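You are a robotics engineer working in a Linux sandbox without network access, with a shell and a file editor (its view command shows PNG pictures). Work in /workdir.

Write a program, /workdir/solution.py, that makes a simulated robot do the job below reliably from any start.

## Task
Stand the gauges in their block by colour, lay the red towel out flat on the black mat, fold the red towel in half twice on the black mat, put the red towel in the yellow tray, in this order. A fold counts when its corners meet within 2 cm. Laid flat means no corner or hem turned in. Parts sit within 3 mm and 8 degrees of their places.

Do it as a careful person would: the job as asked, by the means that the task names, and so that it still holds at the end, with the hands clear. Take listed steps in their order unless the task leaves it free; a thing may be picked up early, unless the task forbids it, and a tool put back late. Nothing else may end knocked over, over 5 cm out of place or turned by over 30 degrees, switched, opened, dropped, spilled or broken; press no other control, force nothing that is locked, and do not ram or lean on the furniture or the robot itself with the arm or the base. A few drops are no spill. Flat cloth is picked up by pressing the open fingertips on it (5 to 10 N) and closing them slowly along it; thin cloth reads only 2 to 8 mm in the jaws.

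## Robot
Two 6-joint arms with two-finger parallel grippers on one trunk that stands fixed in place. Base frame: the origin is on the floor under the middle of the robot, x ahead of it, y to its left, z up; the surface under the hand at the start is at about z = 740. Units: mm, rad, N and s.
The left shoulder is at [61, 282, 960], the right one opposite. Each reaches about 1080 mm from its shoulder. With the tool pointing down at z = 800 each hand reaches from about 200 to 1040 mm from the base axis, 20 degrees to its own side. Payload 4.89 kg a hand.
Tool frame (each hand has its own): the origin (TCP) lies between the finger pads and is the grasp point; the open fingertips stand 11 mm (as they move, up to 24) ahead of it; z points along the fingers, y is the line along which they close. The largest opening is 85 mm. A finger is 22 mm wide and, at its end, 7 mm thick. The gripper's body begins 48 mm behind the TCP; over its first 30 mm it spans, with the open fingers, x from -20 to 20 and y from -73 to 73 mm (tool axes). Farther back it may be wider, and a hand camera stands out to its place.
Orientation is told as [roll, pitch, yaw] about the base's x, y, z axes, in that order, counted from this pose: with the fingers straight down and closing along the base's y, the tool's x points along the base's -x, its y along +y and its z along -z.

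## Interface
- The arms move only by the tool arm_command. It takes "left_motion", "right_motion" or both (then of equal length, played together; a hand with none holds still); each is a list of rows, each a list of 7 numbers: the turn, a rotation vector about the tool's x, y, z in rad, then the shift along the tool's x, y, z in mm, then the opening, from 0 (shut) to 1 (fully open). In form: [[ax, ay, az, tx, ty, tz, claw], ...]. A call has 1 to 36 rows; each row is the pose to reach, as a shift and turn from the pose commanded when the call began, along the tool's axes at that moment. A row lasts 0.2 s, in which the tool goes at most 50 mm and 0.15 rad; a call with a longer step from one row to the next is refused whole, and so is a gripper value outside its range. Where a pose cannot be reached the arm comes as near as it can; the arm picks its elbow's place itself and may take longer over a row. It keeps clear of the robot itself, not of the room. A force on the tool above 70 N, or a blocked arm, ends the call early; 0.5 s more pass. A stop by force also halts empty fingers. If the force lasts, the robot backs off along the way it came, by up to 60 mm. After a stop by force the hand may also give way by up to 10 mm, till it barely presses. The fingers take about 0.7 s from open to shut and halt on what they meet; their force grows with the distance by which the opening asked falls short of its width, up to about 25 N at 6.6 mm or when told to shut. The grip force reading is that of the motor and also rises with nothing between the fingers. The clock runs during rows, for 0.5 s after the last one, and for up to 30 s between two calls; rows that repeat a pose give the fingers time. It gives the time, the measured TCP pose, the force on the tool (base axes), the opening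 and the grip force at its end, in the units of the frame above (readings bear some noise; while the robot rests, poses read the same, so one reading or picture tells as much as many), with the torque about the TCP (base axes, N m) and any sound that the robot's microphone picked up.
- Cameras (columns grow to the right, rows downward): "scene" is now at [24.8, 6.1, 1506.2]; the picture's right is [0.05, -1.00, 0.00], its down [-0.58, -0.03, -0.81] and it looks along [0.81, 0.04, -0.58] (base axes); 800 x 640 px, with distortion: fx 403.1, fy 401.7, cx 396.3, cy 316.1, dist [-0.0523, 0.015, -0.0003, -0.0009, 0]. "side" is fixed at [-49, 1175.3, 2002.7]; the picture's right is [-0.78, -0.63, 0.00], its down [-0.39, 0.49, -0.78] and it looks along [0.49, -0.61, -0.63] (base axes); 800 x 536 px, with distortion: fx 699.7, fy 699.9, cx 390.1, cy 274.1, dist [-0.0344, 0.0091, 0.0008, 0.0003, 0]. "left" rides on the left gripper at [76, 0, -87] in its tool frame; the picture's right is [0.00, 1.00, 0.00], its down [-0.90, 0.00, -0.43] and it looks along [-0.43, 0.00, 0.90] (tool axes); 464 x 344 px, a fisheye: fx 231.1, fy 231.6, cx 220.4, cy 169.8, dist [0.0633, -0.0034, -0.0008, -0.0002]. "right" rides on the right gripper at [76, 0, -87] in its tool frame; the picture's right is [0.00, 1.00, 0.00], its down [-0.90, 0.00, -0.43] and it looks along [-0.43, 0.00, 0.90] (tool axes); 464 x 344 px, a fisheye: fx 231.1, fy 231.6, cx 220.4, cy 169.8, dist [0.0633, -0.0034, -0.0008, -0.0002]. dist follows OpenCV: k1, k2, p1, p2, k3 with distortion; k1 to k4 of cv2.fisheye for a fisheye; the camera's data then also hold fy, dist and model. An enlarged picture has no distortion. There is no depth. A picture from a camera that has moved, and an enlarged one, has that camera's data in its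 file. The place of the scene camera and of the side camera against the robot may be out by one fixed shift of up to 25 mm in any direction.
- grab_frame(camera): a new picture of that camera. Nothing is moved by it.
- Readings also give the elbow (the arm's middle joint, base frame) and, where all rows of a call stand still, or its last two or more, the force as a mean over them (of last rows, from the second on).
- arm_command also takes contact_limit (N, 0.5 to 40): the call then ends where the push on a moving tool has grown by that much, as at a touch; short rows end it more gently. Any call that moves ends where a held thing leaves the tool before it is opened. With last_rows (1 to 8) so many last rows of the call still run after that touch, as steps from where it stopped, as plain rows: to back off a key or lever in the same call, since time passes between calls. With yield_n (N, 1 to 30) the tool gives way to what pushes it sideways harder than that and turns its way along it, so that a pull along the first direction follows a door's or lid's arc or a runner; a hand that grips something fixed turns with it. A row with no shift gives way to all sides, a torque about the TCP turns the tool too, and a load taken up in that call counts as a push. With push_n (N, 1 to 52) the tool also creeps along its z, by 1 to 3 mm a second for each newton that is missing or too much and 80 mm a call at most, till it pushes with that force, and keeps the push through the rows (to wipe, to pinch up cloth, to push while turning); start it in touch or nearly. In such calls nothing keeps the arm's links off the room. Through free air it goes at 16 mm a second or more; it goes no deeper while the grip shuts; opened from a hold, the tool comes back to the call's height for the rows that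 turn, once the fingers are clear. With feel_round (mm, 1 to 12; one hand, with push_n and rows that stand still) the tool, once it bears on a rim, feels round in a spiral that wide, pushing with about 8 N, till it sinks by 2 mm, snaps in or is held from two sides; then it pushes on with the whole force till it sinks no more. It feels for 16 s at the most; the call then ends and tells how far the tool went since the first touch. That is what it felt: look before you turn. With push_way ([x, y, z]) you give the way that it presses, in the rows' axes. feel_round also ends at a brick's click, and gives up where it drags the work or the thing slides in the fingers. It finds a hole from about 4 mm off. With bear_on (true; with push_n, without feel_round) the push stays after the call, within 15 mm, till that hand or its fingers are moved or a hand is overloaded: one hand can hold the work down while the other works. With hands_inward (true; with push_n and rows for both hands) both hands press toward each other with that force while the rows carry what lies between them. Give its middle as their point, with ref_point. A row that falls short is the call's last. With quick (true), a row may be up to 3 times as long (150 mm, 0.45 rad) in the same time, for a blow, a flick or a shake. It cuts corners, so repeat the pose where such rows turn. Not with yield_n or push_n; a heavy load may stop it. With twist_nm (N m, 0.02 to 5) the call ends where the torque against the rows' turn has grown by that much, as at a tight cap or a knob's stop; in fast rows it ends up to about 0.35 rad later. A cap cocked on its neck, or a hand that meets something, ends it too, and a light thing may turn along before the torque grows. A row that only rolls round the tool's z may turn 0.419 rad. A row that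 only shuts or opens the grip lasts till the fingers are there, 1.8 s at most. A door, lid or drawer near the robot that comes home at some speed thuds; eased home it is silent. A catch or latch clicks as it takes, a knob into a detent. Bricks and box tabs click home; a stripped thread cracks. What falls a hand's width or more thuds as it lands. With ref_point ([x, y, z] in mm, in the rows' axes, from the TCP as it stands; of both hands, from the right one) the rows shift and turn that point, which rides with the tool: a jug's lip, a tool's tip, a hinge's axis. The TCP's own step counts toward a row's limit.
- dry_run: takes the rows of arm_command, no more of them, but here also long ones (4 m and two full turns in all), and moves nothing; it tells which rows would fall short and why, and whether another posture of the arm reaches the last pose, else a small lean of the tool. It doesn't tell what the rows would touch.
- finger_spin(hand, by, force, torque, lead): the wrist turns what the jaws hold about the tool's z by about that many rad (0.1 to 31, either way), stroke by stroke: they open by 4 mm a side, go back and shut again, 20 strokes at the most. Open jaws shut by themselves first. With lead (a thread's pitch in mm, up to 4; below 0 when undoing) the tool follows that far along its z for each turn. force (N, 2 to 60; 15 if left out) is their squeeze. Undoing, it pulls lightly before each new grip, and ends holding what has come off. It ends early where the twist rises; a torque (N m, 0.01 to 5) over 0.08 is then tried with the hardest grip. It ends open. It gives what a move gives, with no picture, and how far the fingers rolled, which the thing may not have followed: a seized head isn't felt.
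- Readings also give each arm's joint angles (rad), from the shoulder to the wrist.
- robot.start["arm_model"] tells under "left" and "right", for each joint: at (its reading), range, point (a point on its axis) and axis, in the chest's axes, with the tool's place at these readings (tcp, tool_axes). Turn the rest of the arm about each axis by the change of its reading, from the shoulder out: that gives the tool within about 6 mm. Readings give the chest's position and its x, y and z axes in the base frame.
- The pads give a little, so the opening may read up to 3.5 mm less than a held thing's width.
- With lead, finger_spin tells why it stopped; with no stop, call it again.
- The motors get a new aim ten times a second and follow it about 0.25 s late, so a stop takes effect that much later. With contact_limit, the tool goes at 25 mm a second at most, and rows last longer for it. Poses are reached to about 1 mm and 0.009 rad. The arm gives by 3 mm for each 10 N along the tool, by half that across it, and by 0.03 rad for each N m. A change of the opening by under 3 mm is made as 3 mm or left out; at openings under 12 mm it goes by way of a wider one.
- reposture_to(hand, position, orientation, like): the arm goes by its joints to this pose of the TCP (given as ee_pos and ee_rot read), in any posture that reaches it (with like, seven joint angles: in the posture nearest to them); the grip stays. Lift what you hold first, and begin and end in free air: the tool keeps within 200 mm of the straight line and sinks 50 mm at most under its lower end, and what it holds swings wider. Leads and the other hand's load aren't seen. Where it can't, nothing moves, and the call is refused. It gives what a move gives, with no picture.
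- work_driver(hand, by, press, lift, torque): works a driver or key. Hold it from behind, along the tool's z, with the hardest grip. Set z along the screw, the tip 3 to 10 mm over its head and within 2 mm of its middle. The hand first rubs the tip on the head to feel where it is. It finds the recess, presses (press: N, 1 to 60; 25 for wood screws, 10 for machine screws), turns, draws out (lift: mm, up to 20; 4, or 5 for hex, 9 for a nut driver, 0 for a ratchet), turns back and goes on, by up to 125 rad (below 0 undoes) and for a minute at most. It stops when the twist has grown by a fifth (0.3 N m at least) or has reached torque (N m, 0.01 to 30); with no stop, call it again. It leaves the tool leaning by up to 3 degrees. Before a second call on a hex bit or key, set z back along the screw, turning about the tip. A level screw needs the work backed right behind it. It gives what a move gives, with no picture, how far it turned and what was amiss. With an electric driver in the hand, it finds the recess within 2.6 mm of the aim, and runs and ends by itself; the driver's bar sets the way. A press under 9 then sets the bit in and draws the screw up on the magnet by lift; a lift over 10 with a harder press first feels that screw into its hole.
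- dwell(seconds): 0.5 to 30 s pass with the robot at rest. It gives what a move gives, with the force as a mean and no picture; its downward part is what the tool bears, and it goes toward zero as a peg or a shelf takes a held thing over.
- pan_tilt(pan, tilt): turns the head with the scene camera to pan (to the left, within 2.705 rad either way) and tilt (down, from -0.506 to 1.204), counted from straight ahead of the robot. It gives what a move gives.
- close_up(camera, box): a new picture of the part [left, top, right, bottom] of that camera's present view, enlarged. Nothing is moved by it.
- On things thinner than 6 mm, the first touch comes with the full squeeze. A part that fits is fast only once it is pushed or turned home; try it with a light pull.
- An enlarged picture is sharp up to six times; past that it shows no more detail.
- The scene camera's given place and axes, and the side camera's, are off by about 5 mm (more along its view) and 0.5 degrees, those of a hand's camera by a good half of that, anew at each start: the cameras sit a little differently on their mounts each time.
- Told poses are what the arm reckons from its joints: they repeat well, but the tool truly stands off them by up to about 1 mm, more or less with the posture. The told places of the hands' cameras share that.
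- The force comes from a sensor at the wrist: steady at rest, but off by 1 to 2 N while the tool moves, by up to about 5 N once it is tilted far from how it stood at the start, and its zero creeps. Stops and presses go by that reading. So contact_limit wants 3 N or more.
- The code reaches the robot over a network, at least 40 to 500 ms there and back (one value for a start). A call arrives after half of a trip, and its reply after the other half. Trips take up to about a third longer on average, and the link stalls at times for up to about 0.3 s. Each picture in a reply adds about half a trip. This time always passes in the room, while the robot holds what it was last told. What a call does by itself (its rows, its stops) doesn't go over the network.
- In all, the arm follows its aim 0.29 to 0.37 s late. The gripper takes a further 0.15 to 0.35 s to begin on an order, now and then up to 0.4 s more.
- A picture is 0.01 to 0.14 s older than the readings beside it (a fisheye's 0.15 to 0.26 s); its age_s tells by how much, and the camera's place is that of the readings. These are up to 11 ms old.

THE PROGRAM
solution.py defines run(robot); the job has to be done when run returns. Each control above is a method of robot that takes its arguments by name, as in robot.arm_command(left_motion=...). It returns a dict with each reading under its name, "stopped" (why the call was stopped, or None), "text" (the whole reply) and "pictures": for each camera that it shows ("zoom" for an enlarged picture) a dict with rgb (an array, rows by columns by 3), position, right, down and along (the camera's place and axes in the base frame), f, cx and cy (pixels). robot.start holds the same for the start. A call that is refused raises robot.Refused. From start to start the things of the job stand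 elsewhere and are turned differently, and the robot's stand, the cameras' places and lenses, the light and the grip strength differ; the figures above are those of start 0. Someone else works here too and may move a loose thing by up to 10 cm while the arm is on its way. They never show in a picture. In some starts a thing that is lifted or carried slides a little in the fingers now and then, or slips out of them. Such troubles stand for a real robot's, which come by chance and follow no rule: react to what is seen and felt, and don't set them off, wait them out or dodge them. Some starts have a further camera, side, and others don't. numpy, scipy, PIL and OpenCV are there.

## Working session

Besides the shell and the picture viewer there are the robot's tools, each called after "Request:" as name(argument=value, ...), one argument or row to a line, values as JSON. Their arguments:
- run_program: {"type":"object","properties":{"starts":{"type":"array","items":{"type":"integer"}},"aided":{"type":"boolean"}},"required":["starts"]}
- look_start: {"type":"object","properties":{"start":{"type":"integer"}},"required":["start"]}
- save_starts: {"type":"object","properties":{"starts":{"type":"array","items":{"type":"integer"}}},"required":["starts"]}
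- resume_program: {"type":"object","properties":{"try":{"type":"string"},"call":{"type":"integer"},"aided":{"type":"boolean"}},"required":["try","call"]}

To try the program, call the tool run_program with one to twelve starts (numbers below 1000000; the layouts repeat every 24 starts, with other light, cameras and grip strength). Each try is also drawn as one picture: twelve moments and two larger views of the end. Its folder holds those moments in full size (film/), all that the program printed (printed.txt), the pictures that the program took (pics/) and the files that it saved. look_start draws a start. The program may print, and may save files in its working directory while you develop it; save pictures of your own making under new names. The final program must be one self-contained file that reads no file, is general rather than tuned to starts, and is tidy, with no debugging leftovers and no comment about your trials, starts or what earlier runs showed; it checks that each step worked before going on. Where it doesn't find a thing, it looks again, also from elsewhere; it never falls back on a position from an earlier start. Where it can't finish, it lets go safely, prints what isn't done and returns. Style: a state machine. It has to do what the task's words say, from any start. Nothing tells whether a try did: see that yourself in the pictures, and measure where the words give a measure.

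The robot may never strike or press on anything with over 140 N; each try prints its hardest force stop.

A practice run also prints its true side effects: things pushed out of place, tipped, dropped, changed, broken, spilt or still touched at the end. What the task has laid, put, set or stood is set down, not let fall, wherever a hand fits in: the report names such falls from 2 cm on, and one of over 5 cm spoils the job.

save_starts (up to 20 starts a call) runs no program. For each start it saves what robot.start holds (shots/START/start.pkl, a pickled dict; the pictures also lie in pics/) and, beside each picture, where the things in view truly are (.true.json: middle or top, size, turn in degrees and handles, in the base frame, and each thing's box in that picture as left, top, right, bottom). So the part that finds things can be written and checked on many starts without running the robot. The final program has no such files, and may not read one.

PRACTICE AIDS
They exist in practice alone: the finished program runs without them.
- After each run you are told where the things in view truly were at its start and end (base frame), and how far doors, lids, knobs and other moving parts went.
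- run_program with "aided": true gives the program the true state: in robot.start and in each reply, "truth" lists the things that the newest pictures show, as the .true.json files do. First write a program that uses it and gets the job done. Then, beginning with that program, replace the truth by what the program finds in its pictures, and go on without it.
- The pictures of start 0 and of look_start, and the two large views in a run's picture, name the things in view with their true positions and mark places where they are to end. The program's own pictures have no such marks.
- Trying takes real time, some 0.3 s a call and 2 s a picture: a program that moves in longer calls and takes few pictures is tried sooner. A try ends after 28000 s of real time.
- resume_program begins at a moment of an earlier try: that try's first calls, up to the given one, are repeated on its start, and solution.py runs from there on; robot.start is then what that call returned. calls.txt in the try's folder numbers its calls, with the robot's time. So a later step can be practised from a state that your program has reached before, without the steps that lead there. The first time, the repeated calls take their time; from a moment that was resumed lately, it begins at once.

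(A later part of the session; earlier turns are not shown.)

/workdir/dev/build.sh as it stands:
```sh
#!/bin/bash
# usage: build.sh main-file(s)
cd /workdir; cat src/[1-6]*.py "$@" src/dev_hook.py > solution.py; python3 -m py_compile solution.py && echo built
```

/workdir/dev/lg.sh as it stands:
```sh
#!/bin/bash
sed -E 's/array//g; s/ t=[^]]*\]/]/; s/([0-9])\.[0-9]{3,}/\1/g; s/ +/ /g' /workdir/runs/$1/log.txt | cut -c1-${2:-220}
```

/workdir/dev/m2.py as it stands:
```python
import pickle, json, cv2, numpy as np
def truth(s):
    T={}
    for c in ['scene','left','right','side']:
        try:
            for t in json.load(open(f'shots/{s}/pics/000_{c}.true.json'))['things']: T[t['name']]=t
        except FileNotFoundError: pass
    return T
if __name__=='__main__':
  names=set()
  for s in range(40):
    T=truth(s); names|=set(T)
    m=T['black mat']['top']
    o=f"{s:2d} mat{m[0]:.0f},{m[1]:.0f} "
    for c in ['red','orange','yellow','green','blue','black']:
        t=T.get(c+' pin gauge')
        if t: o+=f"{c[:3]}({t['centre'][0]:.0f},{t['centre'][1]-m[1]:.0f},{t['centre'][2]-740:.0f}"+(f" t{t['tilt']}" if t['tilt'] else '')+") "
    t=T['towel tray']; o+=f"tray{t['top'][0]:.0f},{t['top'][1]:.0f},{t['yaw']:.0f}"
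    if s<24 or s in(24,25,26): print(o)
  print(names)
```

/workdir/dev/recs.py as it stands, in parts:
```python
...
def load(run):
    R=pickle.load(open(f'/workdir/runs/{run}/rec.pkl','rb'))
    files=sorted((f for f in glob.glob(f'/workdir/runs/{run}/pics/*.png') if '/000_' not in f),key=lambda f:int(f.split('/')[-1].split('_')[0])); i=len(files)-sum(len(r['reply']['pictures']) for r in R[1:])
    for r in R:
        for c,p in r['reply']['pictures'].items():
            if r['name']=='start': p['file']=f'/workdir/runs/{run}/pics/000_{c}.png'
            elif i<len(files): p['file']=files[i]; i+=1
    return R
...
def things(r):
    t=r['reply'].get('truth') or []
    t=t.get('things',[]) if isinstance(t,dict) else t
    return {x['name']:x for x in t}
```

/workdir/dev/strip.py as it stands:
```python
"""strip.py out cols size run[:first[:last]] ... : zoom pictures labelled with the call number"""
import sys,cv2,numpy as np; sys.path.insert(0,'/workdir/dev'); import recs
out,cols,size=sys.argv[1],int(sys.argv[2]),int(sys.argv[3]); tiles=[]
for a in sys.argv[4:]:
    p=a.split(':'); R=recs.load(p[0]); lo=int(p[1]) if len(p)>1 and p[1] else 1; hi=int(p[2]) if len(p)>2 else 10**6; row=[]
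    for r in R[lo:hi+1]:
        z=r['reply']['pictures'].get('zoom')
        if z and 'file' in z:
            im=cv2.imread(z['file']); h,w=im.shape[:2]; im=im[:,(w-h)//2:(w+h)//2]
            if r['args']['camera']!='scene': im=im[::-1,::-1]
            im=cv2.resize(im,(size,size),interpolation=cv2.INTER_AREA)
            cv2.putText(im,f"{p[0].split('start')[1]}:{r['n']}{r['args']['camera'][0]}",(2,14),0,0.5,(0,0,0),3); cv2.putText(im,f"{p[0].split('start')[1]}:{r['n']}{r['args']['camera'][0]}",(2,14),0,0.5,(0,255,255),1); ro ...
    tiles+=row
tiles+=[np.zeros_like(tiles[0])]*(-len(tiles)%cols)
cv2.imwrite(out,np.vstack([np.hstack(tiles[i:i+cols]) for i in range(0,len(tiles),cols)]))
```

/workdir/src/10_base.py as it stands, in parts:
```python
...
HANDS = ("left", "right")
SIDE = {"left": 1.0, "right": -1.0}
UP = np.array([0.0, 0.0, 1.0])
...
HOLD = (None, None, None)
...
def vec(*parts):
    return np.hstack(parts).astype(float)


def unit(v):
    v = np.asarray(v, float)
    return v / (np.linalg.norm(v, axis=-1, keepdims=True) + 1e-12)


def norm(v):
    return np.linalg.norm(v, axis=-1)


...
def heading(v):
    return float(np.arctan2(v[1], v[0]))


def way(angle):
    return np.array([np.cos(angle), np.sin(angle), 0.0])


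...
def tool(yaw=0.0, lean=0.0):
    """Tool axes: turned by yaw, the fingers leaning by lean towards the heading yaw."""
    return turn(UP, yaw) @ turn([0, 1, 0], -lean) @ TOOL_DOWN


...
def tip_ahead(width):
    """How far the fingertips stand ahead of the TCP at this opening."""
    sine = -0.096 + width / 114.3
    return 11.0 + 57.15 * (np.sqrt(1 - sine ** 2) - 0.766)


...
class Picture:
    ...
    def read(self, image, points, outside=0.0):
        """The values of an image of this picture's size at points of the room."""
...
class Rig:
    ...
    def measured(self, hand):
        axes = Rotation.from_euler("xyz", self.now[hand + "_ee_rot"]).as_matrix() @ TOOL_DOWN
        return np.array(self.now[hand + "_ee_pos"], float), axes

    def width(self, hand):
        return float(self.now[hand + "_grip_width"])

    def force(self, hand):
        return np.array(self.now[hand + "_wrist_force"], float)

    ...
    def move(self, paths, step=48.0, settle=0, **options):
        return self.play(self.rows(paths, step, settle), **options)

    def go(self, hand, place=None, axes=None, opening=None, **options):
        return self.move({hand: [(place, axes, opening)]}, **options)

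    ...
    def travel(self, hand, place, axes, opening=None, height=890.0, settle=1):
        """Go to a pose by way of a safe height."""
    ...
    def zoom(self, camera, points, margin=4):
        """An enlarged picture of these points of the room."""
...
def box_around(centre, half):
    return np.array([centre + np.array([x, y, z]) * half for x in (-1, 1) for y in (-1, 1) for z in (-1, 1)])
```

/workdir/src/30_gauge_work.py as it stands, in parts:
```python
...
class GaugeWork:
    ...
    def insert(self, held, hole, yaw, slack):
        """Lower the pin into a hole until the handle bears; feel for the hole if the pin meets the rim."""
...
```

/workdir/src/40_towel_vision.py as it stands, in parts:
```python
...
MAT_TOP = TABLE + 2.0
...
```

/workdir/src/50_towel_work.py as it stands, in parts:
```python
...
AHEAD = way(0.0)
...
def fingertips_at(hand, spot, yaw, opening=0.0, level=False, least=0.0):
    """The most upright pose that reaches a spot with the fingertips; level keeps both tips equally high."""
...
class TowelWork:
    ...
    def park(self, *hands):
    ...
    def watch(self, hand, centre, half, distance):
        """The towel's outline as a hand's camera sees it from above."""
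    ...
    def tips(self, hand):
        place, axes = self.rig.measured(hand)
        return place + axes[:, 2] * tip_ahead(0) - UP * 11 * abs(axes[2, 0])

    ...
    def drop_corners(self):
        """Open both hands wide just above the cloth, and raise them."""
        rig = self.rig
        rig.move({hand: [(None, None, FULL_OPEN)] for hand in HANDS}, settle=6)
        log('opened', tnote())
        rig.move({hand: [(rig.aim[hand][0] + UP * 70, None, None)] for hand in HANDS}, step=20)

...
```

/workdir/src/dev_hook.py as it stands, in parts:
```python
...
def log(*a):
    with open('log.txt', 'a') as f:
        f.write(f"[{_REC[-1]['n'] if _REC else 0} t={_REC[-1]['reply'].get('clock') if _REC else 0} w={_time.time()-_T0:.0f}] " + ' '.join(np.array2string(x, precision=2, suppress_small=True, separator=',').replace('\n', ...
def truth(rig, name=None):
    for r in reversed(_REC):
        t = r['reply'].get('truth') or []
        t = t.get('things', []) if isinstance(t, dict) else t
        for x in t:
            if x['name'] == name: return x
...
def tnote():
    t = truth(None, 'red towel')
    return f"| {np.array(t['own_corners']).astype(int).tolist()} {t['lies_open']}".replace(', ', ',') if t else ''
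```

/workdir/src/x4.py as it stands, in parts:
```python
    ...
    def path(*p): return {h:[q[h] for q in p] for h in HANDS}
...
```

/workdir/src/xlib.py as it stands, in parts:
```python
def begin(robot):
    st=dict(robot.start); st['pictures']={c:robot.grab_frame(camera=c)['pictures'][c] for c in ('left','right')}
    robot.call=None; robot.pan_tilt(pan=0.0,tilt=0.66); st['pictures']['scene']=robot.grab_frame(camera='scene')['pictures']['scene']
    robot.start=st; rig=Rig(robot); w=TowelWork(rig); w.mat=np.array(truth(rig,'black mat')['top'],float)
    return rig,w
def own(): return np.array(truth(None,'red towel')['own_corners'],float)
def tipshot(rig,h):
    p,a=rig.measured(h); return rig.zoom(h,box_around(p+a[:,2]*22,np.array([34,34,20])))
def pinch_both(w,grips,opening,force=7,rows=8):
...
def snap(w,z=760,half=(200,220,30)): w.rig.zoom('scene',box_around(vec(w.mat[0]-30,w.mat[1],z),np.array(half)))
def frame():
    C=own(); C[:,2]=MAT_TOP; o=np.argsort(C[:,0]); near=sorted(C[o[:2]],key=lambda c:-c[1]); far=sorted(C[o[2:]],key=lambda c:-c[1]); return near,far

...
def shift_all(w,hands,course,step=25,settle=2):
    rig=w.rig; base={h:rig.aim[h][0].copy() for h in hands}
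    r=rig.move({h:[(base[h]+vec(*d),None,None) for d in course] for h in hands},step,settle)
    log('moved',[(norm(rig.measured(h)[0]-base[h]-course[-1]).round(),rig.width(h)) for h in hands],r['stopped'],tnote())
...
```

View /workdir/dev/v.png

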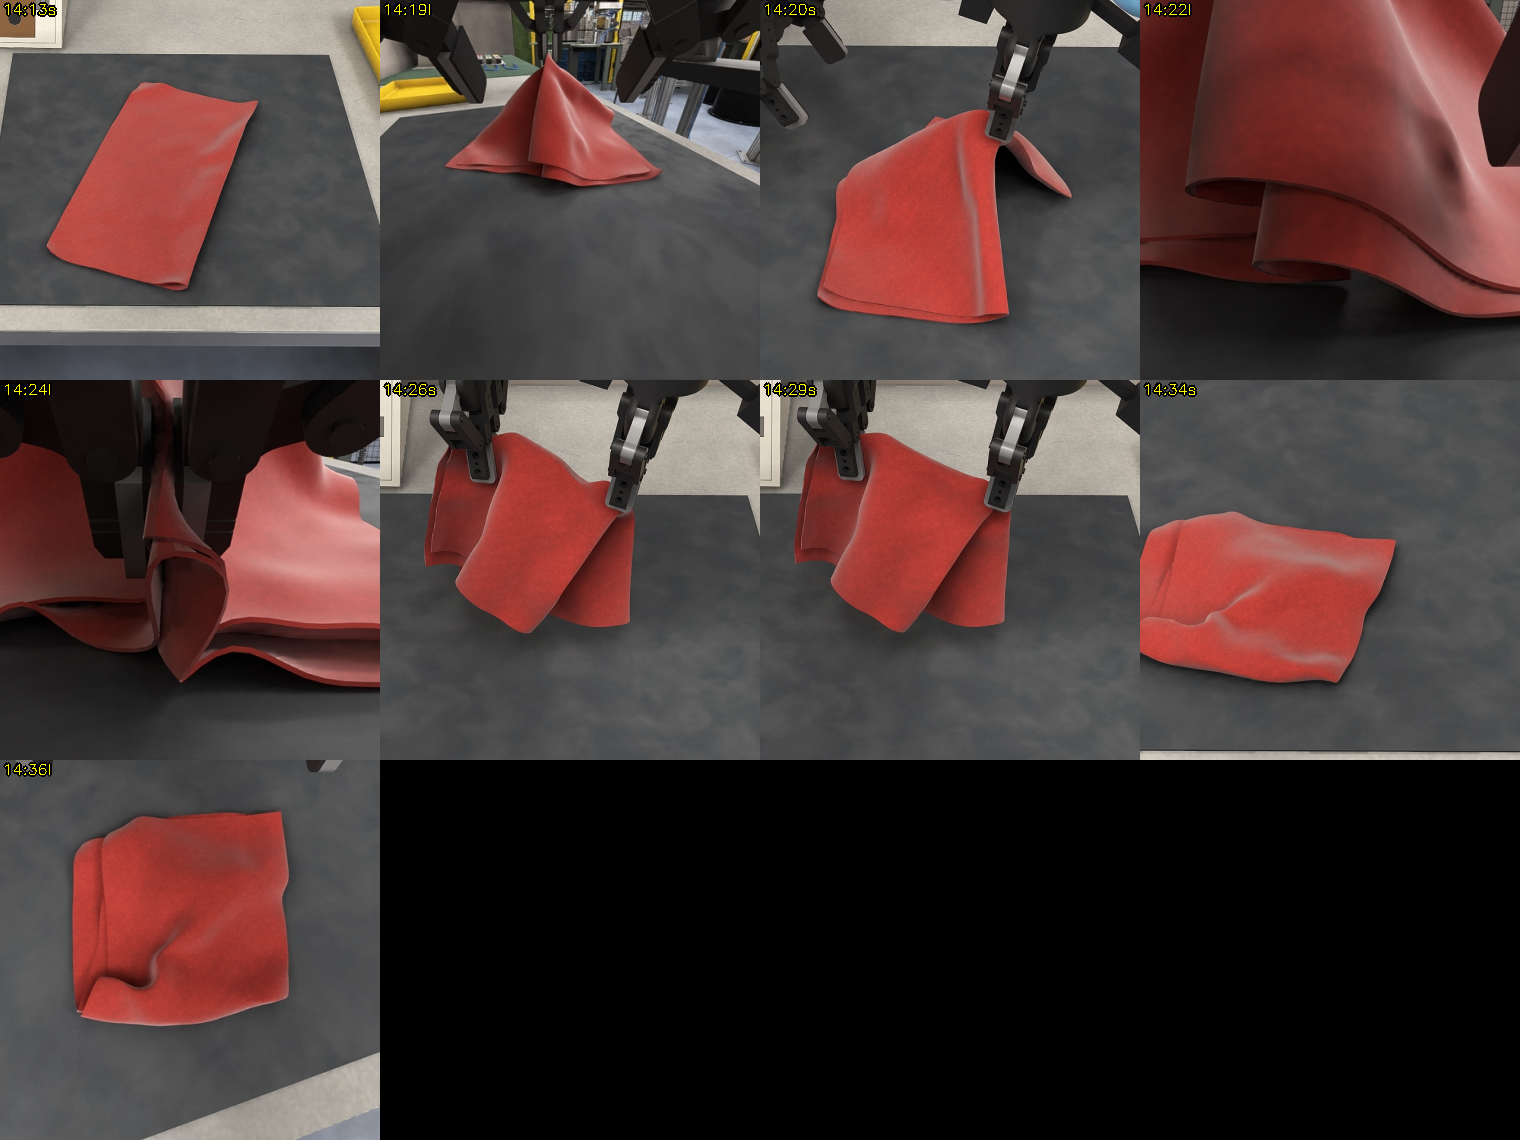

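```bash
cd /workdir && cat dev/p1.py; dev/lg.sh 021_start14 | head -40; python3 - <<'E'
import sys; sys.path.insert(0,'dev'); import recs
R=recs.load('022_start14')
for k,v in recs.things(R[34]).items():
    if 'gauge' not in k: print(k,v)
E
```

```text
import sys,time; sys.path.insert(0,'dev'); import recs
exec(open('solution.py').read())
from m2 import truth as tr
log=lambda *a: None
np.set_printoptions(precision=1,suppress=True,linewidth=200)
d=_pickle.load(open('shots/0/start.pkl','rb'))
print(arm_posture('left',np.array(d['left_ee_pos']),tool()), arm_posture('right',vec(736,-122,1244),tool())[1])
for s in [0,1,3,4,6,11,13,16,17,18,21,22]:
    R=recs.load(f'005_start{s}'); P=[recs.pic(r,Picture) for r in R[1:] if r['reply']['pictures']]
    T=tr(s); my=T['black mat']['top'][1]
    class Rb: start=_pickle.load(open(f'shots/{s}/start.pkl','rb'))
    rig=Rig(Rb); w=GaugeWork(rig); rig.balance('scene',P[0],(620,-500),(1050,550))
    sc=w.block.search([P[0]], (620, -100), (1000, 700), np.arange(-6, 6) * np.pi / 12); print(s,round(sc,2),w.block.top-[920,my+340,0],round(w.block.yaw,2),end=' ')
    w.block.top=vec(920,my+340,768); w.block.yaw=0
    rig.balance('left',P[3],(600,my+200),(950,my+550))
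    for q in P[2:]: q.white=rig.white['left']
    w.find_stand([P[3]],(700,my+250),(850,my+450)); k=8
    for c in COLOURS:
        tt=T[c+' pin gauge']; cc=np.array(tt['centre'])
        if tt['tilt']>5 or c=='black': w.gauges[c]=find_gauge(c,P[k:k+2],cc[:2]-45,cc[:2]+45,w.plates); k+=2
        else: w.gauges[c]=Gauge(c,cc+UP*10,UP)
    t=time.time()
    for i in range(14):
        g=w.choose()
        if g is None: break
        kind,gr,room=w.plan(g); print(f'{g.colour}:{kind}{"E" if gr.endwise else ""}({room:.0f},y{np.degrees(split(gr.axes)[0]):.0f})',end=' ')
        if kind=='seat': w.gauges[g.colour]=Gauge(g.colour,w.hole(g.colour)+UP*20,UP)
        elif kind=='raise': j,yaw,r=w.best_rest(gr); print(f'[h{j} y{np.degrees(yaw):.0f} l{np.degrees(np.arctan2(-gr.axis[0],-gr.axis[2])):.0f} r{r:.0f}]',end=' '); w.gauges[g.colour]=Gauge(g.colour,w.stand.holes()[j]+UP*20,UP)
        else: w.gauges[g.colour]=Gauge(g.colour,vec(670,my+400,750),way(np.pi/2))
    print(sum(w.seated(c) for c in COLOURS),f'{time.time()-t:.0f}s')
[16] -70 II [(0.5, 0.5, 0, 69, None), (0.3, 0.3, 0, 70, None), (0.15, 0.15, 0, 70, None), (0.3, 0.7, 90, 69, None), (0, 0.7, 90, 70, None)]
[26] -70 I [(0.7, 0, 0, 69, None), (0.4, 0, 0, 90, None), (0.6, 0.3, 90, 62, None)]
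[30] -70 F [(0.4, 0.4, 0, 213, None)]
[46] 130 II [(0.5, 0.5, 0, 70, None), (0.3, 0.3, 0, 69, None), (0.15, 0.15, 0, 71, None), (0.3, 0.7, 90, 70, None), (0, 0.7, 90, 69, None)]
[56] 130 I [(0.7, 0, 0, 69, None), (0.4, 0, 0, 96, None), (0.6, 0.3, 90, 69, None)]
[60] 130 F [(0.4, 0.4, 0, 233, 'stopped in row 7 (left hand): the arm was blocked (arm near the other arm); the commanded pose is now the measured one')]
red towel {'name': 'red towel', 'centre': [767.0, -12.0, 751.0], 'corners': [[827.0, -128.0, 750.0], [849.0, 54.0, 743.0], [715.0, 76.0, 756.0], [683.0, -74.0, 746.0]], 'top_z': 771.0, 'own_corners': [[833.0, 55.0, 743.0], [849.0, 54.0, 743.0], [854.0, 20.0, 743.0], [853.0, 28.0, 743.0]], 'lies_open': 0.28}
black mat {'name': 'black mat', 'top': [850.0, -70.0, 742.0], 'size': [440.0, 440.0], 'yaw': -90.0}
towel tray {'name': 'towel tray', 'top': [1039.0, -463.0, 744.0], 'size': [234.0, 234.0], 'yaw': -86.0}
grey drip stand {'name': 'grey drip stand', 'centre': [780.0, 270.0, 752.0], 'size': [156.0, 90.0, 24.0], 'yaw': -90.0, 'tilt': 0, 'foot_top_z': [740.0, 764.0]}
```

```bash
cd /workdir && cat src/x17.py; python3 dev/strip.py dev/v.png 4 380 019_start14
```

```text
def tipose(spot,yaw,lean):
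    ax=tool(yaw,lean); return spot-ax[:,2]*24,ax
def run(robot):
    rig=Rig(robot); w=TowelWork(rig); w.mat=vec(850,30,742)
    def conf(opt,y,d,la,lb,dz):
        if opt=='II': c=vec(810,y,830); return {'left':tipose(c+LEFT*d/2+UP*dz,-np.pi/2,la),'right':tipose(c-LEFT*d/2,np.pi/2,lb)}
        far='right' if y<30 else 'left'; near='left' if far=='right' else 'right'; c=vec(790,y,830)
        return {near:tipose(c-AHEAD*d/2+UP*dz,0.,la),far:tipose(c+AHEAD*d/2,SIDE[near]*3.1 if opt=='I' else 0.,lb)}
    for y in (-70,130):
      for opt,cases in (('II',((.5,.5,0),(.3,.3,0),(.15,.15,0),(.3,.7,90),(0,.7,90))),('I',((.7,0,0),(.4,0,0),(.6,0.3,90))),('F',((.3,-0.0,0),))):
        w.park(*HANDS); res=[]
        for la,lb,dz in cases:
            if opt=='F': lb=-0.4; la=0.4
            lb=-lb if opt=='F' else lb
            rig.move({h:[(p,a,42.)] for h,(p,a) in conf(opt,y,330 if opt=='F' else 260,la,lb,dz).items()},settle=1)
            r=rig.move({h:[(p,a,42.)] for h,(p,a) in conf(opt,y,70,la,lb,dz).items()},step=10,settle=2)
            res.append((la,lb,dz,int(norm((w.tips('left')-w.tips('right'))[:2])),r['stopped']))
            rig.move({h:[(p,a,42.)] for h,(p,a) in conf(opt,y,300,la,lb,dz).items()},settle=1)
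        log(y,opt,res)
```

View /workdir/dev/v.png

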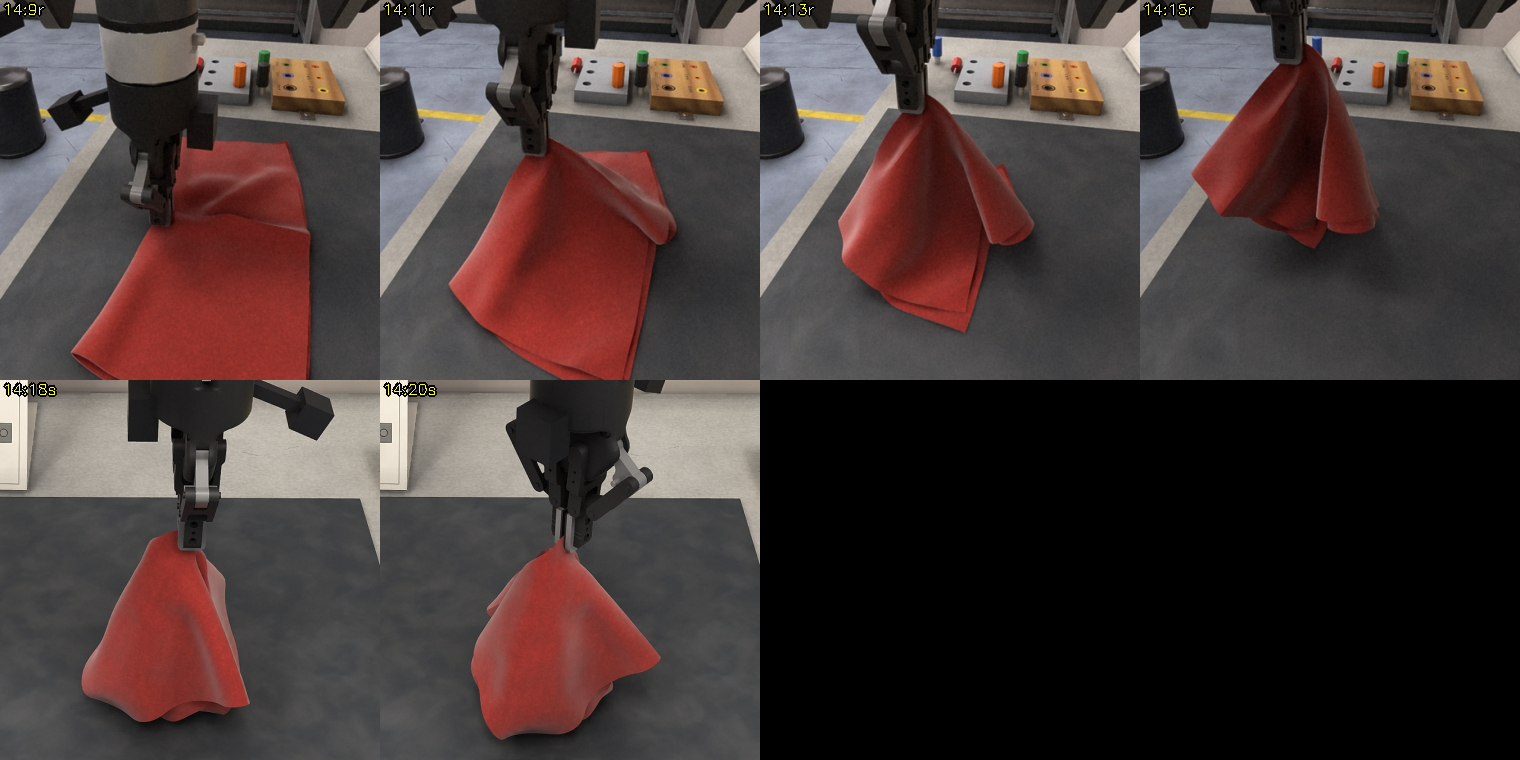

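```bash
cd /workdir
cat > src/x19.py <<'E'
def pinch_poses(w,poses,openings,force=7,rows=8):
    rig=w.rig
    rig.move({h:[(vec(rig.aim[h][0][:2],max(rig.aim[h][0][2],880)),None,None),(p-a[:,2]*120,a,openings[h]),HOLD,(p-a[:,2]*3,a,None)] for h,(p,a) in poses.items()},settle=2)
    log('above',[norm(rig.measured(h)[0]-p+a[:,2]*3) for h,(p,a) in poses.items()])
    r=rig.move({h:[(None,None,openings[h]*s) for s in vec(1,1,1,1,1,1,1,np.linspace(1,0,rows+1)[1:],0,0,0)] for h in poses},push_n=force)
    log('closed',[(rig.width(h),rig.force(h),w.tips(h)) for h in poses],r['stopped'])
    for h in poses: rig.aim[h]=(rig.measured(h)[0],poses[h][1])
    rig.move({h:[(rig.aim[h][0]+UP*15,None,None)] for h in poses},step=10,settle=1)
    log('pinched',[rig.width(h) for h in poses],tnote())
def f1(w,stagger=10):
    rig=w.rig; y=w.mat[1]
    near,far=frame(); mids=[(n+f)/2 for n,f in zip(near,far)]; hem=unit(mids[0]-mids[1]); body=np.cross(hem,UP)
    pinch_both(w,{h:(m-hem*SIDE[h]*22-body*stagger/2,body) for h,m in zip(HANDS,mids)},56)
    span=norm(w.tips('left')-w.tips('right'))-1; c0=(w.tips('left')+w.tips('right'))/2; a0=heading(hem); c=vec(752,y,0); n=AHEAD; a1=np.pi/2
    def pose(c,a,z): return {h:fingertips_at(h,vec((c+way(a)*SIDE[h]*span/2)[:2],z),a-np.pi/2-SIDE[h]*np.pi/2) for h in HANDS}
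    keys=[pose(c0,a0,850),pose(c0,a0,925),pose(c-n*100,a1,925)]
    keys+=[keys[-1]]*3+[pose(c+n*d,a1,z) for d,z in ((-100,880),(-40,820),(25,772),(60,760))]
    rig.move({h:[(*k[h],None) for k in keys] for h in HANDS},step=25,settle=2); log('laid',tnote())
    w.drop_corners(); w.park(*HANDS); snap(w); log('fold1',tnote())
def f2(w,lean=0.5,bite=4):
    rig=w.rig; y=w.mat[1]
    C=own(); lf=min(C[C[:,1]>y],key=lambda c:c[0]); rt=min(C[C[:,1]<y],key=lambda c:c[0]); u=unit(vec((lf-rt)[:2],0)); n=np.cross(u,UP); m=vec(((lf+rt)/2)[:2],MAT_TOP)
    o=w.watch('left',m+n*82,np.array([120,190]),380); d=(o.points-m); k=abs(d@u)<30; hem=np.median((d@n)[k&(d@n<80)]); crease=np.median((d@n)[k&(d@n>80)]); log('hem',hem,'crease',crease)
    w.watch('left',m,np.array([60,60]),200); w.park('left')
    A='right' if y<30 else 'left'; B='left' if A=='right' else 'right'; ya=heading(n)
    ab=tool(ya,lean); aa=tool(ya+SIDE[B]*np.pi)
    poses={B:(m+n*(hem+bite)+UP*2-ab[:,2]*tip_ahead(56)-ab[:,0]*11,ab),A:(m+n*(crease-18)+UP*4-aa[:,2]*tip_ahead(60),aa)}
    pinch_poses(w,poses,{A:60.,B:56.}); tipshot(rig,B); snap(w,790,(120,160,70))
    shift_all(w,HANDS,[UP*90,UP*168]); snap(w,850,(100,130,110))
    shift_all(w,HANDS,[-u*d+UP*(z-925) for d,z in ((-40,925),(-40,925),(-40,880),(20,820),(85,772),(120,760))])
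    w.drop_corners(); w.park(*HANDS); log('fold2',tnote())
    w.watch('left',vec(truth(None,'red towel')['centre'][:2],MAT_TOP),np.array([110,110]),300)
def run(robot):
    rig,w=begin(robot); w.park(*HANDS); f1(w); f2(w)
E
dev/build.sh src/xlib.py src/x19.py
```

```text
built
```

Request:
resume_program(
  try="013_start14",
  call=86,
  aided=true,
)

```text
start 14: the program ran to its end; ended at 351 s after 30 calls; force stops 0; side effects: none; picture: runs/023_start14/film.png
truly, at the start (base frame, mm): red pin gauge middle [717.0, 318.0, 750.0], turned -177.0 degrees; orange pin gauge middle [807.0, 220.0, 774.0], turned -90.0 degrees; yellow pin gauge middle [670.0, 206.0, 770.0], turned -164.0 degrees; green pin gauge middle [848.0, 299.0, 770.0], turned -2.0 degrees; blue pin gauge middle [670.0, 351.0, 770.0], turned -129.0 degrees; black pin gauge middle [847.0, 239.0, 770.0], turned 3.0 degrees; red towel middle [739.0, -459.0, 759.0], its own corners [[736.0, -489.0, 741.0], [766.0, -545.0, 762.0], [738.0, -514.0, 766.0], [676.0, -359.0, 741.0]], 24% lying open; black mat top [850.0, -70.0, 742.0], turned -90.0 degrees; towel tray top [1039.0, -463.0, 744.0], turned -86.0 degrees
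truly, at the end (base frame, mm): red pin gauge middle [717.0, 318.0, 750.0], turned -177.0 degrees; orange pin gauge middle [807.0, 220.0, 774.0], turned -90.0 degrees; yellow pin gauge middle [670.0, 206.0, 770.0], turned -164.0 degrees; green pin gauge middle [848.0, 299.0, 770.0], turned -2.0 degrees; blue pin gauge middle [670.0, 351.0, 770.0], turned -129.0 degrees; black pin gauge middle [847.0, 239.0, 770.0], turned 3.0 degrees; red towel middle [747.0, -134.0, 748.0], its own corners [[677.0, -44.0, 743.0], [670.0, -56.0, 743.0], [706.0, -58.0, 743.0], [672.0, -59.0, 743.0]], 27% lying open; black mat top [850.0, -70.0, 742.0], turned -90.0 degrees; towel tray top [1039.0, -463.0, 744.0], turned -86.0 degrees
```

```bash
cd /workdir && dev/lg.sh 023_start14 260; python3 dev/strip.py dev/v.png 4 380 023_start14
```

```text
[6] closed [(6.4, ([0.6, 0.2, 8.3]), ([796, 56, 743])), (2.5, ([-3. , -0.7, 7.1]), ([ 809, -219, 743]))] None
[7] pinched [2.5, 2.5] | [[936,88,749],[655,74,743],[683,-252,744],[969,-231,743]] 0.9
[8] laid | [[691,100,743],[680,85,743],[691,-237,746],[660,-220,753]] 0.49
[9] opened | [[691,100,743],[680,85,743],[691,-237,745],[660,-220,753]] 0.51
[12] fold1 | [[691,100,743],[680,85,743],[691,-237,745],[660,-220,753]] 0.51
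[14] outline 0.53 [([839.0, 98.0], 1.1, [120, 220]), ([837.0, -239.0], 1.0, [200, 150]), ([657.0, -227.0], 4.6, [30, 190]), ([691.0, 107.0], 2.8, [50, 130]), ([692.0, -243.0], 11.0, [150, 20]), ([668.0, 78.0], 4.3, [160, 40])] | [[691,100,743],[680,85,743],[69
[14] hem -9.82 crease 156.98
[16] outline 0.14 [([672.0, 19.0], 0.6, [180, 100]), ([655.0, -167.0], 1.0, [70, 180]), ([770.0, -3.0], 1.4, [100, 70]), ([722.0, -168.0], 1.5, [150, 60])] | [[691,100,743],[680,85,743],[691,-237,745],[660,-220,753]] 0.51
[18] above [np.float64(0), np.float64(0)]
[19] closed [(11.5, ([-0.9, 1.1, 7.5]), ([677, -68, 742])), (8.7, ([-1.8, -0.3, 6.3]), ([808, -77, 744]))] None
[20] pinched [11.5, 2.5] | [[680,79,743],[674,63,743],[707,-215,744],[668,-197,752]] 0.44
[23] moved [(np.float64(1.0), 11.5), (np.float64(1.0), 2.5)] None | [[683,-63,777],[680,-65,798],[707,-91,782],[671,-76,794]] 0.1
[25] moved [(np.float64(1.0), 11.5), (np.float64(1.0), 2.5)] None | [[677,-45,743],[670,-56,743],[706,-58,743],[672,-59,743]] 0.24
[26] opened | [[677,-44,743],[670,-56,743],[706,-58,743],[672,-59,743]] 0.27
[28] fold2 | [[677,-44,743],[670,-56,743],[706,-58,743],[672,-59,743]] 0.27
[30] outline 0.28 [([835.0, -47.0], 0.6, [160, 50]), ([654.0, -209.0], 1.8, [70, 150]), ([826.0, -219.0], 2.6, [50, 150]), ([671.0, -40.0], 2.2, [60, 160]), ([843.0, -103.0], 7.0, [30, 70])] | [[677,-44,743],[670,-56,743],[706,-58,743],[672,-59,743]] 0.27
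```

View /workdir/dev/v.png

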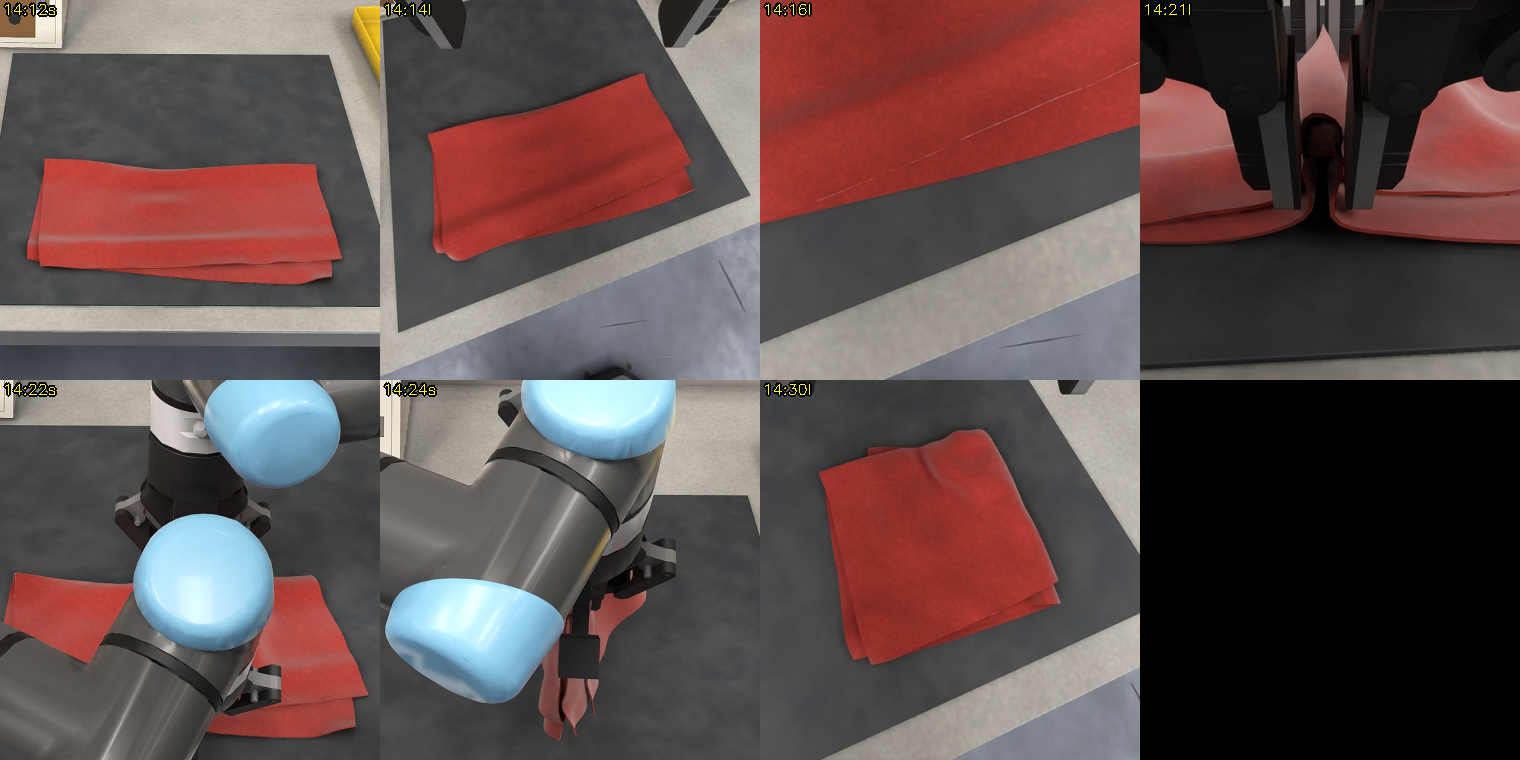

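```bash
cd /workdir
python3 - <<'E'
import sys; sys.path.insert(0,'dev'); import recs, numpy as np
for run in ('022_start14','023_start14'):
  R=recs.load(run)
  for r in R[3:8]:
    p=r['reply']; t=recs.things(r).get('red towel')
    print(r['n'],r['name'],t and np.array(t['own_corners']).astype(int).tolist())
    if r['name']=='arm_command' and r['n']>4:
      for h in ('left','right'): print('   ',h,p[h+'_ee_pos'],p[h+'_ee_rot'],p[h+'_wrist_force'],p[h+'_moment'],p[h+'_grip_width'])
E
python3 dev/strip.py dev/v.png 2 600 013_start14:20
```

```text
3 pan_tilt [[959, 80, 749], [640, 78, 743], [652, -245, 743], [975, -239, 743]]
4 grab_frame [[959, 80, 749], [640, 78, 743], [652, -245, 743], [975, -239, 743]]
5 arm_command [[959, 80, 749], [640, 78, 743], [652, -245, 743], [975, -239, 743]]
    left [800.8, 57.1, 764.9] [-0.003, 0.0, -1.527] [-0.2, -0.2, 0.1] [0.03, -0.03, 0.01] 56.3
    right [813.4, -220.1, 766.3] [-0.002, -0.004, 1.611] [-1.0, 0.3, 0.1] [-0.02, -0.15, 0.0] 56.3
6 arm_command [[942, 85, 749], [657, 79, 743], [669, -249, 744], [958, -236, 743]]
    left [801.4, 56.5, 767.9] [0.0, 0.0, -1.525] [1.2, 0.5, 7.5] [-0.01, 0.03, 0.01] 2.5
    right [814.0, -219.8, 767.6] [-0.007, 0.002, 1.611] [-1.8, 0.3, 5.9] [-0.09, -0.02, -0.01] 2.5
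7 arm_command [[941, 84, 749], [657, 79, 743], [670, -248, 744], [958, -236, 743]]
    left [799.6, 57.4, 778.5] [-0.005, 0.0, -1.525] [0.4, -0.1, -0.2] [0.01, 0.05, 0.01] 2.5
    right [813.9, -219.8, 778.9] [-0.006, 0.0, 1.611] [-0.8, 0.0, -0.6] [0.01, -0.1, -0.01] 2.5
3 pan_tilt [[959, 80, 749], [640, 78, 743], [652, -245, 743], [975, -239, 743]]
4 grab_frame [[959, 80, 749], [640, 78, 743], [652, -245, 743], [975, -239, 743]]
5 arm_command [[959, 80, 749], [640, 78, 743], [652, -245, 743], [975, -239, 743]]
    left [795.3, 57.3, 764.7] [-0.003, -0.002, -1.525] [-0.4, 0.2, -0.1] [-0.02, -0.07, 0.01] 56.3
    right [808.4, -220.3, 766.5] [-0.003, -0.002, 1.611] [-1.0, 0.3, 0.0] [0.0, -0.15, 0.01] 56.3
6 arm_command [[942, 86, 749], [656, 75, 743], [682, -251, 743], [969, -234, 743]]
    left [796.8, 56.4, 768.1] [0.005, -0.005, -1.524] [0.6, 0.2, 8.3] [0.07, -0.04, 0.01] 6.4
    right [809.1, -219.9, 767.7] [-0.003, -0.004, 1.613] [-3.0, -0.7, 7.1] [0.04, -0.04, 0.01] 2.5
7 arm_command [[936, 88, 749], [655, 74, 743], [683, -252, 744], [969, -231, 743]]
    left [794.8, 56.9, 778.1] [0.0, -0.004, -1.524] [0.0, -0.1, -0.3] [0.01, -0.02, 0.0] 2.5
    right [809.0, -220.1, 778.8] [-0.001, -0.004, 1.613] [-0.9, -0.2, -0.7] [0.03, -0.14, 0.01] 2.5
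```

View /workdir/dev/v.png

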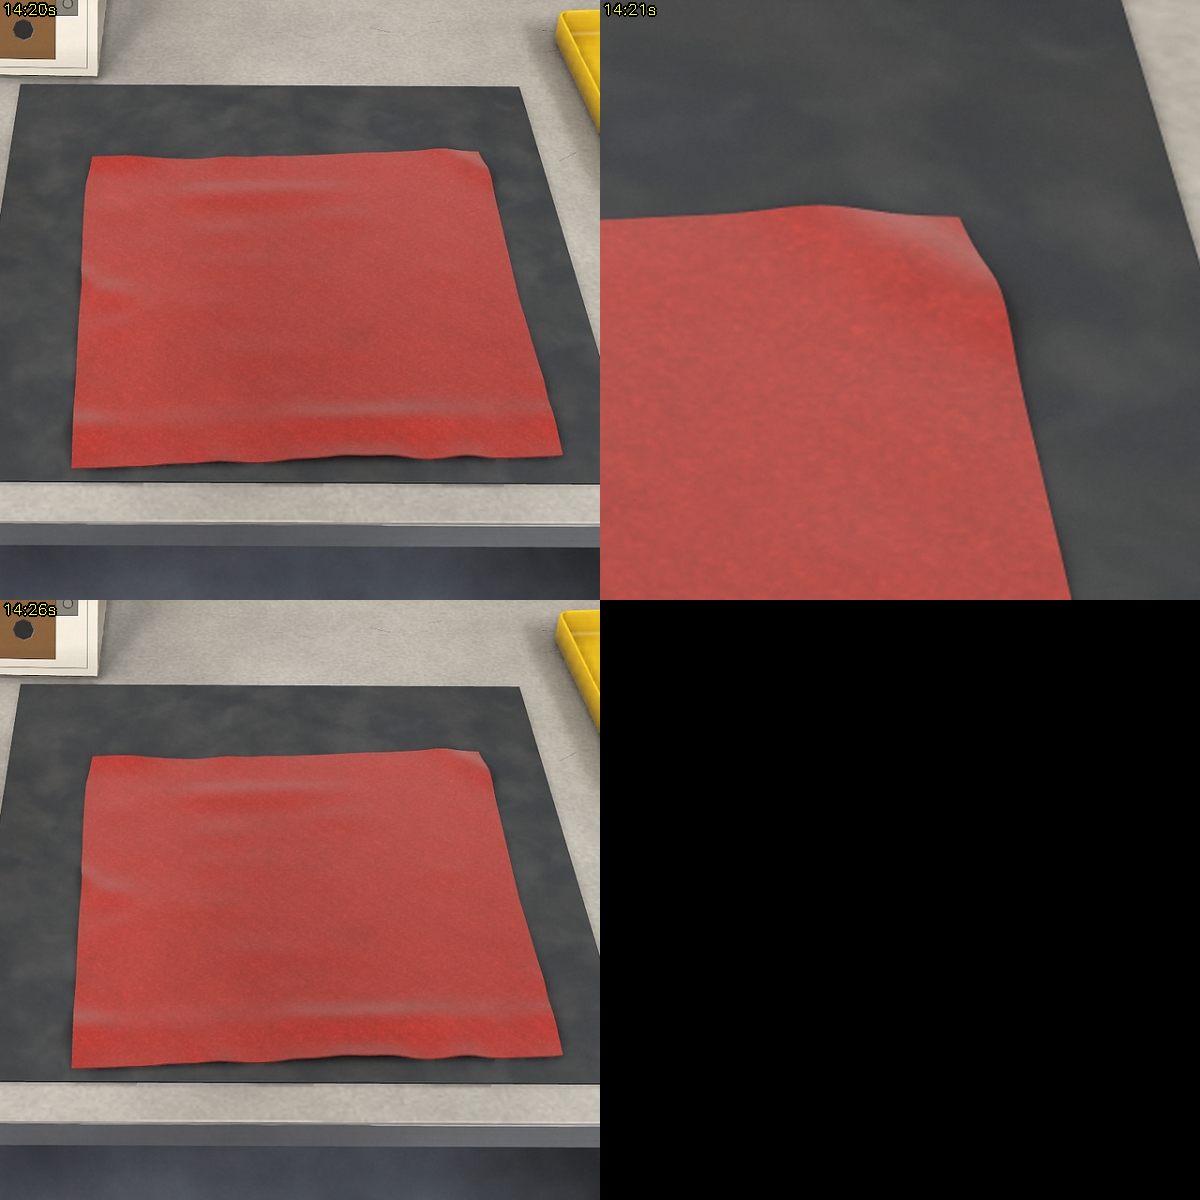

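```bash
cd /workdir
python3 - <<'E'
s=open('/workdir/src/x19.py').read()
s=s[:s.index('def run(')]
open('/workdir/src/xlib2.py','w').write(s)
E
cat > src/x20.py <<'E'
def hemframe(w):
    rig=w.rig; y=w.mat[1]
    C=own(); lf=C[C[:,1]>y].mean(0); rt=C[C[:,1]<y].mean(0); u=unit(vec((lf-rt)[:2],0)); n=np.cross(u,UP); m=vec(((lf+rt)/2)[:2],MAT_TOP)
    o=w.watch('left',m+n*82,np.array([120,190]),380); d=(o.points-m); k=abs(d@u)<30; hem=np.median((d@n)[k&(d@n<80)]); crease=np.median((d@n)[k&(d@n>80)]); log('hem',hem,'crease',crease)
    w.park('left'); return m,u,n,hem,crease
def g2(w,lean=0.5,bite=6,lifts=(15,35,55)):
    rig=w.rig; y=w.mat[1]; m,u,n,hem,crease=hemframe(w)
    A='right' if y<30 else 'left'; B='left' if A=='right' else 'right'; ya=heading(n)
    ab=tool(ya,lean); aa=tool(ya+SIDE[B]*np.pi)
    pinch_poses(w,{A:(m+n*(crease-18)+UP*4-aa[:,2]*tip_ahead(60),aa)},{A:60.}); pa=rig.aim[A][0]-UP*15
    pb=m+n*(hem+bite)+UP*6-ab[:,2]*tip_ahead(0)-ab[:,0]*11
    rig.travel(B,pb-ab[:,2]*60,ab,80.,height=900,settle=1)
    for z in lifts:
        rig.go(A,pa+UP*z,step=10,settle=2); rig.zoom(B,box_around(m+UP*10,np.array([40,60,30]))); log('lift',z,tnote())
    rig.go(B,pb,step=15,settle=1); rig.move({B:[(None,None,x) for x in (70,55,40,25,10,0)]},settle=4); tipshot(rig,B); log('clamped',rig.width(B),rig.width(A),tnote())
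    rig.move({A:[(pa+UP*z,None,None) for z in (55,110,183)],B:[(pb+UP*z,None,None) for z in (45,100,173)]},step=25,settle=2); log('hanging',rig.force(A),rig.force(B),tnote())
    shift_all(w,HANDS,[-u*d+UP*(z-925) for d,z in ((-40,925),(-40,925),(-40,880),(20,820),(85,772),(120,760))])
    w.drop_corners(); w.park(*HANDS); log('fold2',tnote())
    w.watch('left',vec(truth(None,'red towel')['centre'][:2],MAT_TOP),np.array([110,110]),300)
def run(robot):
    rig,w=begin(robot); w.park(*HANDS); f1(w,0); g2(w)
E
dev/build.sh src/xlib.py src/xlib2.py src/x20.py
```

```text
built
```

Request:
resume_program(
  try="013_start14",
  call=86,
  aided=true,
)

```text
start 14: the program ran to its end; ended at 346 s after 35 calls; force stops 0; side effects: none; picture: runs/024_start14/film.png
truly, at the start (base frame, mm): red pin gauge middle [717.0, 318.0, 750.0], turned -177.0 degrees; orange pin gauge middle [807.0, 220.0, 774.0], turned -90.0 degrees; yellow pin gauge middle [670.0, 206.0, 770.0], turned -164.0 degrees; green pin gauge middle [848.0, 299.0, 770.0], turned -2.0 degrees; blue pin gauge middle [670.0, 351.0, 770.0], turned -129.0 degrees; black pin gauge middle [847.0, 239.0, 770.0], turned 3.0 degrees; red towel middle [739.0, -459.0, 759.0], its own corners [[736.0, -489.0, 741.0], [766.0, -545.0, 762.0], [738.0, -514.0, 766.0], [676.0, -359.0, 741.0]], 24% lying open; black mat top [850.0, -70.0, 742.0], turned -90.0 degrees; towel tray top [1039.0, -463.0, 744.0], turned -86.0 degrees
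truly, at the end (base frame, mm): red pin gauge middle [717.0, 318.0, 750.0], turned -177.0 degrees; orange pin gauge middle [807.0, 220.0, 774.0], turned -90.0 degrees; yellow pin gauge middle [670.0, 206.0, 770.0], turned -164.0 degrees; green pin gauge middle [848.0, 299.0, 770.0], turned -2.0 degrees; blue pin gauge middle [670.0, 351.0, 770.0], turned -129.0 degrees; black pin gauge middle [847.0, 239.0, 770.0], turned 3.0 degrees; red towel middle [797.0, -113.0, 761.0], its own corners [[813.0, -27.0, 743.0], [745.0, -26.0, 743.0], [742.0, -68.0, 743.0], [787.0, -138.0, 743.0]], 22% lying open; black mat top [850.0, -70.0, 742.0], turned -90.0 degrees; towel tray top [1039.0, -463.0, 744.0], turned -86.0 degrees; grey drip stand middle [780.0, 270.0, 752.0], turned -90.0 degrees
```

```bash
cd /workdir && dev/lg.sh 024_start14 200; python3 dev/strip.py dev/v.png 4 380 024_start14
```

```text
[6] closed [(2.5, ([1. , 0.2, 5.6]), ([801, 56, 743])), (2.5, ([-4.8, 0.1, 8.2]), ([ 813, -219, 743]))] None
[7] pinched [2.5, 2.5] | [[942,83,749],[657,79,743],[670,-248,744],[955,-238,743]] 0.91
[8] laid | [[680,93,743],[672,94,743],[674,-232,748],[675,-230,746]] 0.47
[9] opened | [[679,93,743],[672,94,743],[674,-232,747],[675,-230,746]] 0.51
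[12] fold1 | [[679,93,743],[672,94,743],[674,-232,747],[675,-230,746]] 0.51
[14] outline 0.52 [([834.0, 100.0], 0.8, [170, 290]), ([839.0, -239.0], 1.2, [270, 170]), ([669.0, -238.0], 0.9, [170, 310]), ([666.0, 97.0], 1.1, [320, 170])] | [[679,93,743],[672,94,743],[674,-232,7
[14] hem -12.00 crease 156.94
[16] above [np.float64(1)]
[17] closed [(2.5, ([-0.4, 0.1, 7.2]), ([815, -69, 744]))] None
[18] pinched [2.0] | [[687,91,743],[684,69,745],[689,-205,745],[687,-225,759]] 0.44
[21] lift 15 | [[687,91,743],[684,69,745],[689,-205,745],[687,-225,759]] 0.44
[23] lift 35 | [[688,88,743],[685,66,745],[692,-201,745],[687,-223,759]] 0.43
[25] lift 55 | [[692,83,743],[690,61,745],[695,-193,745],[689,-218,759]] 0.4
[28] clamped 0.00 2.00 | [[692,83,743],[690,61,745],[695,-193,745],[689,-218,759]] 0.4
[29] hanging [-0.9, 0.3,-0.6] [0.3,0. ,0. ] | [[805,-27,743],[762,-47,753],[730,-107,786],[761,-153,747]] 0.14
[30] moved [(np.float64(2.0), 0.0), (np.float64(1.0), 2.0)] None | [[812,-28,745],[745,-26,743],[738,-71,753],[787,-138,743]] 0.22
[31] opened | [[813,-27,743],[745,-26,743],[742,-68,743],[787,-138,743]] 0.21
[33] fold2 | [[813,-27,743],[745,-26,743],[742,-68,743],[787,-138,743]] 0.22
[35] outline 0.26 [([897.0, -67.0], 2.9, [90, 80]), ([729.0, -24.0], 3.5, [70, 40]), ([827.0, -28.0], 6.1, [30, 80]), ([746.0, -16.0], 4.0, [30, 60]), ([799.0, -218.0], 4.3, [110, 50])] | [[813,-27,74
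```

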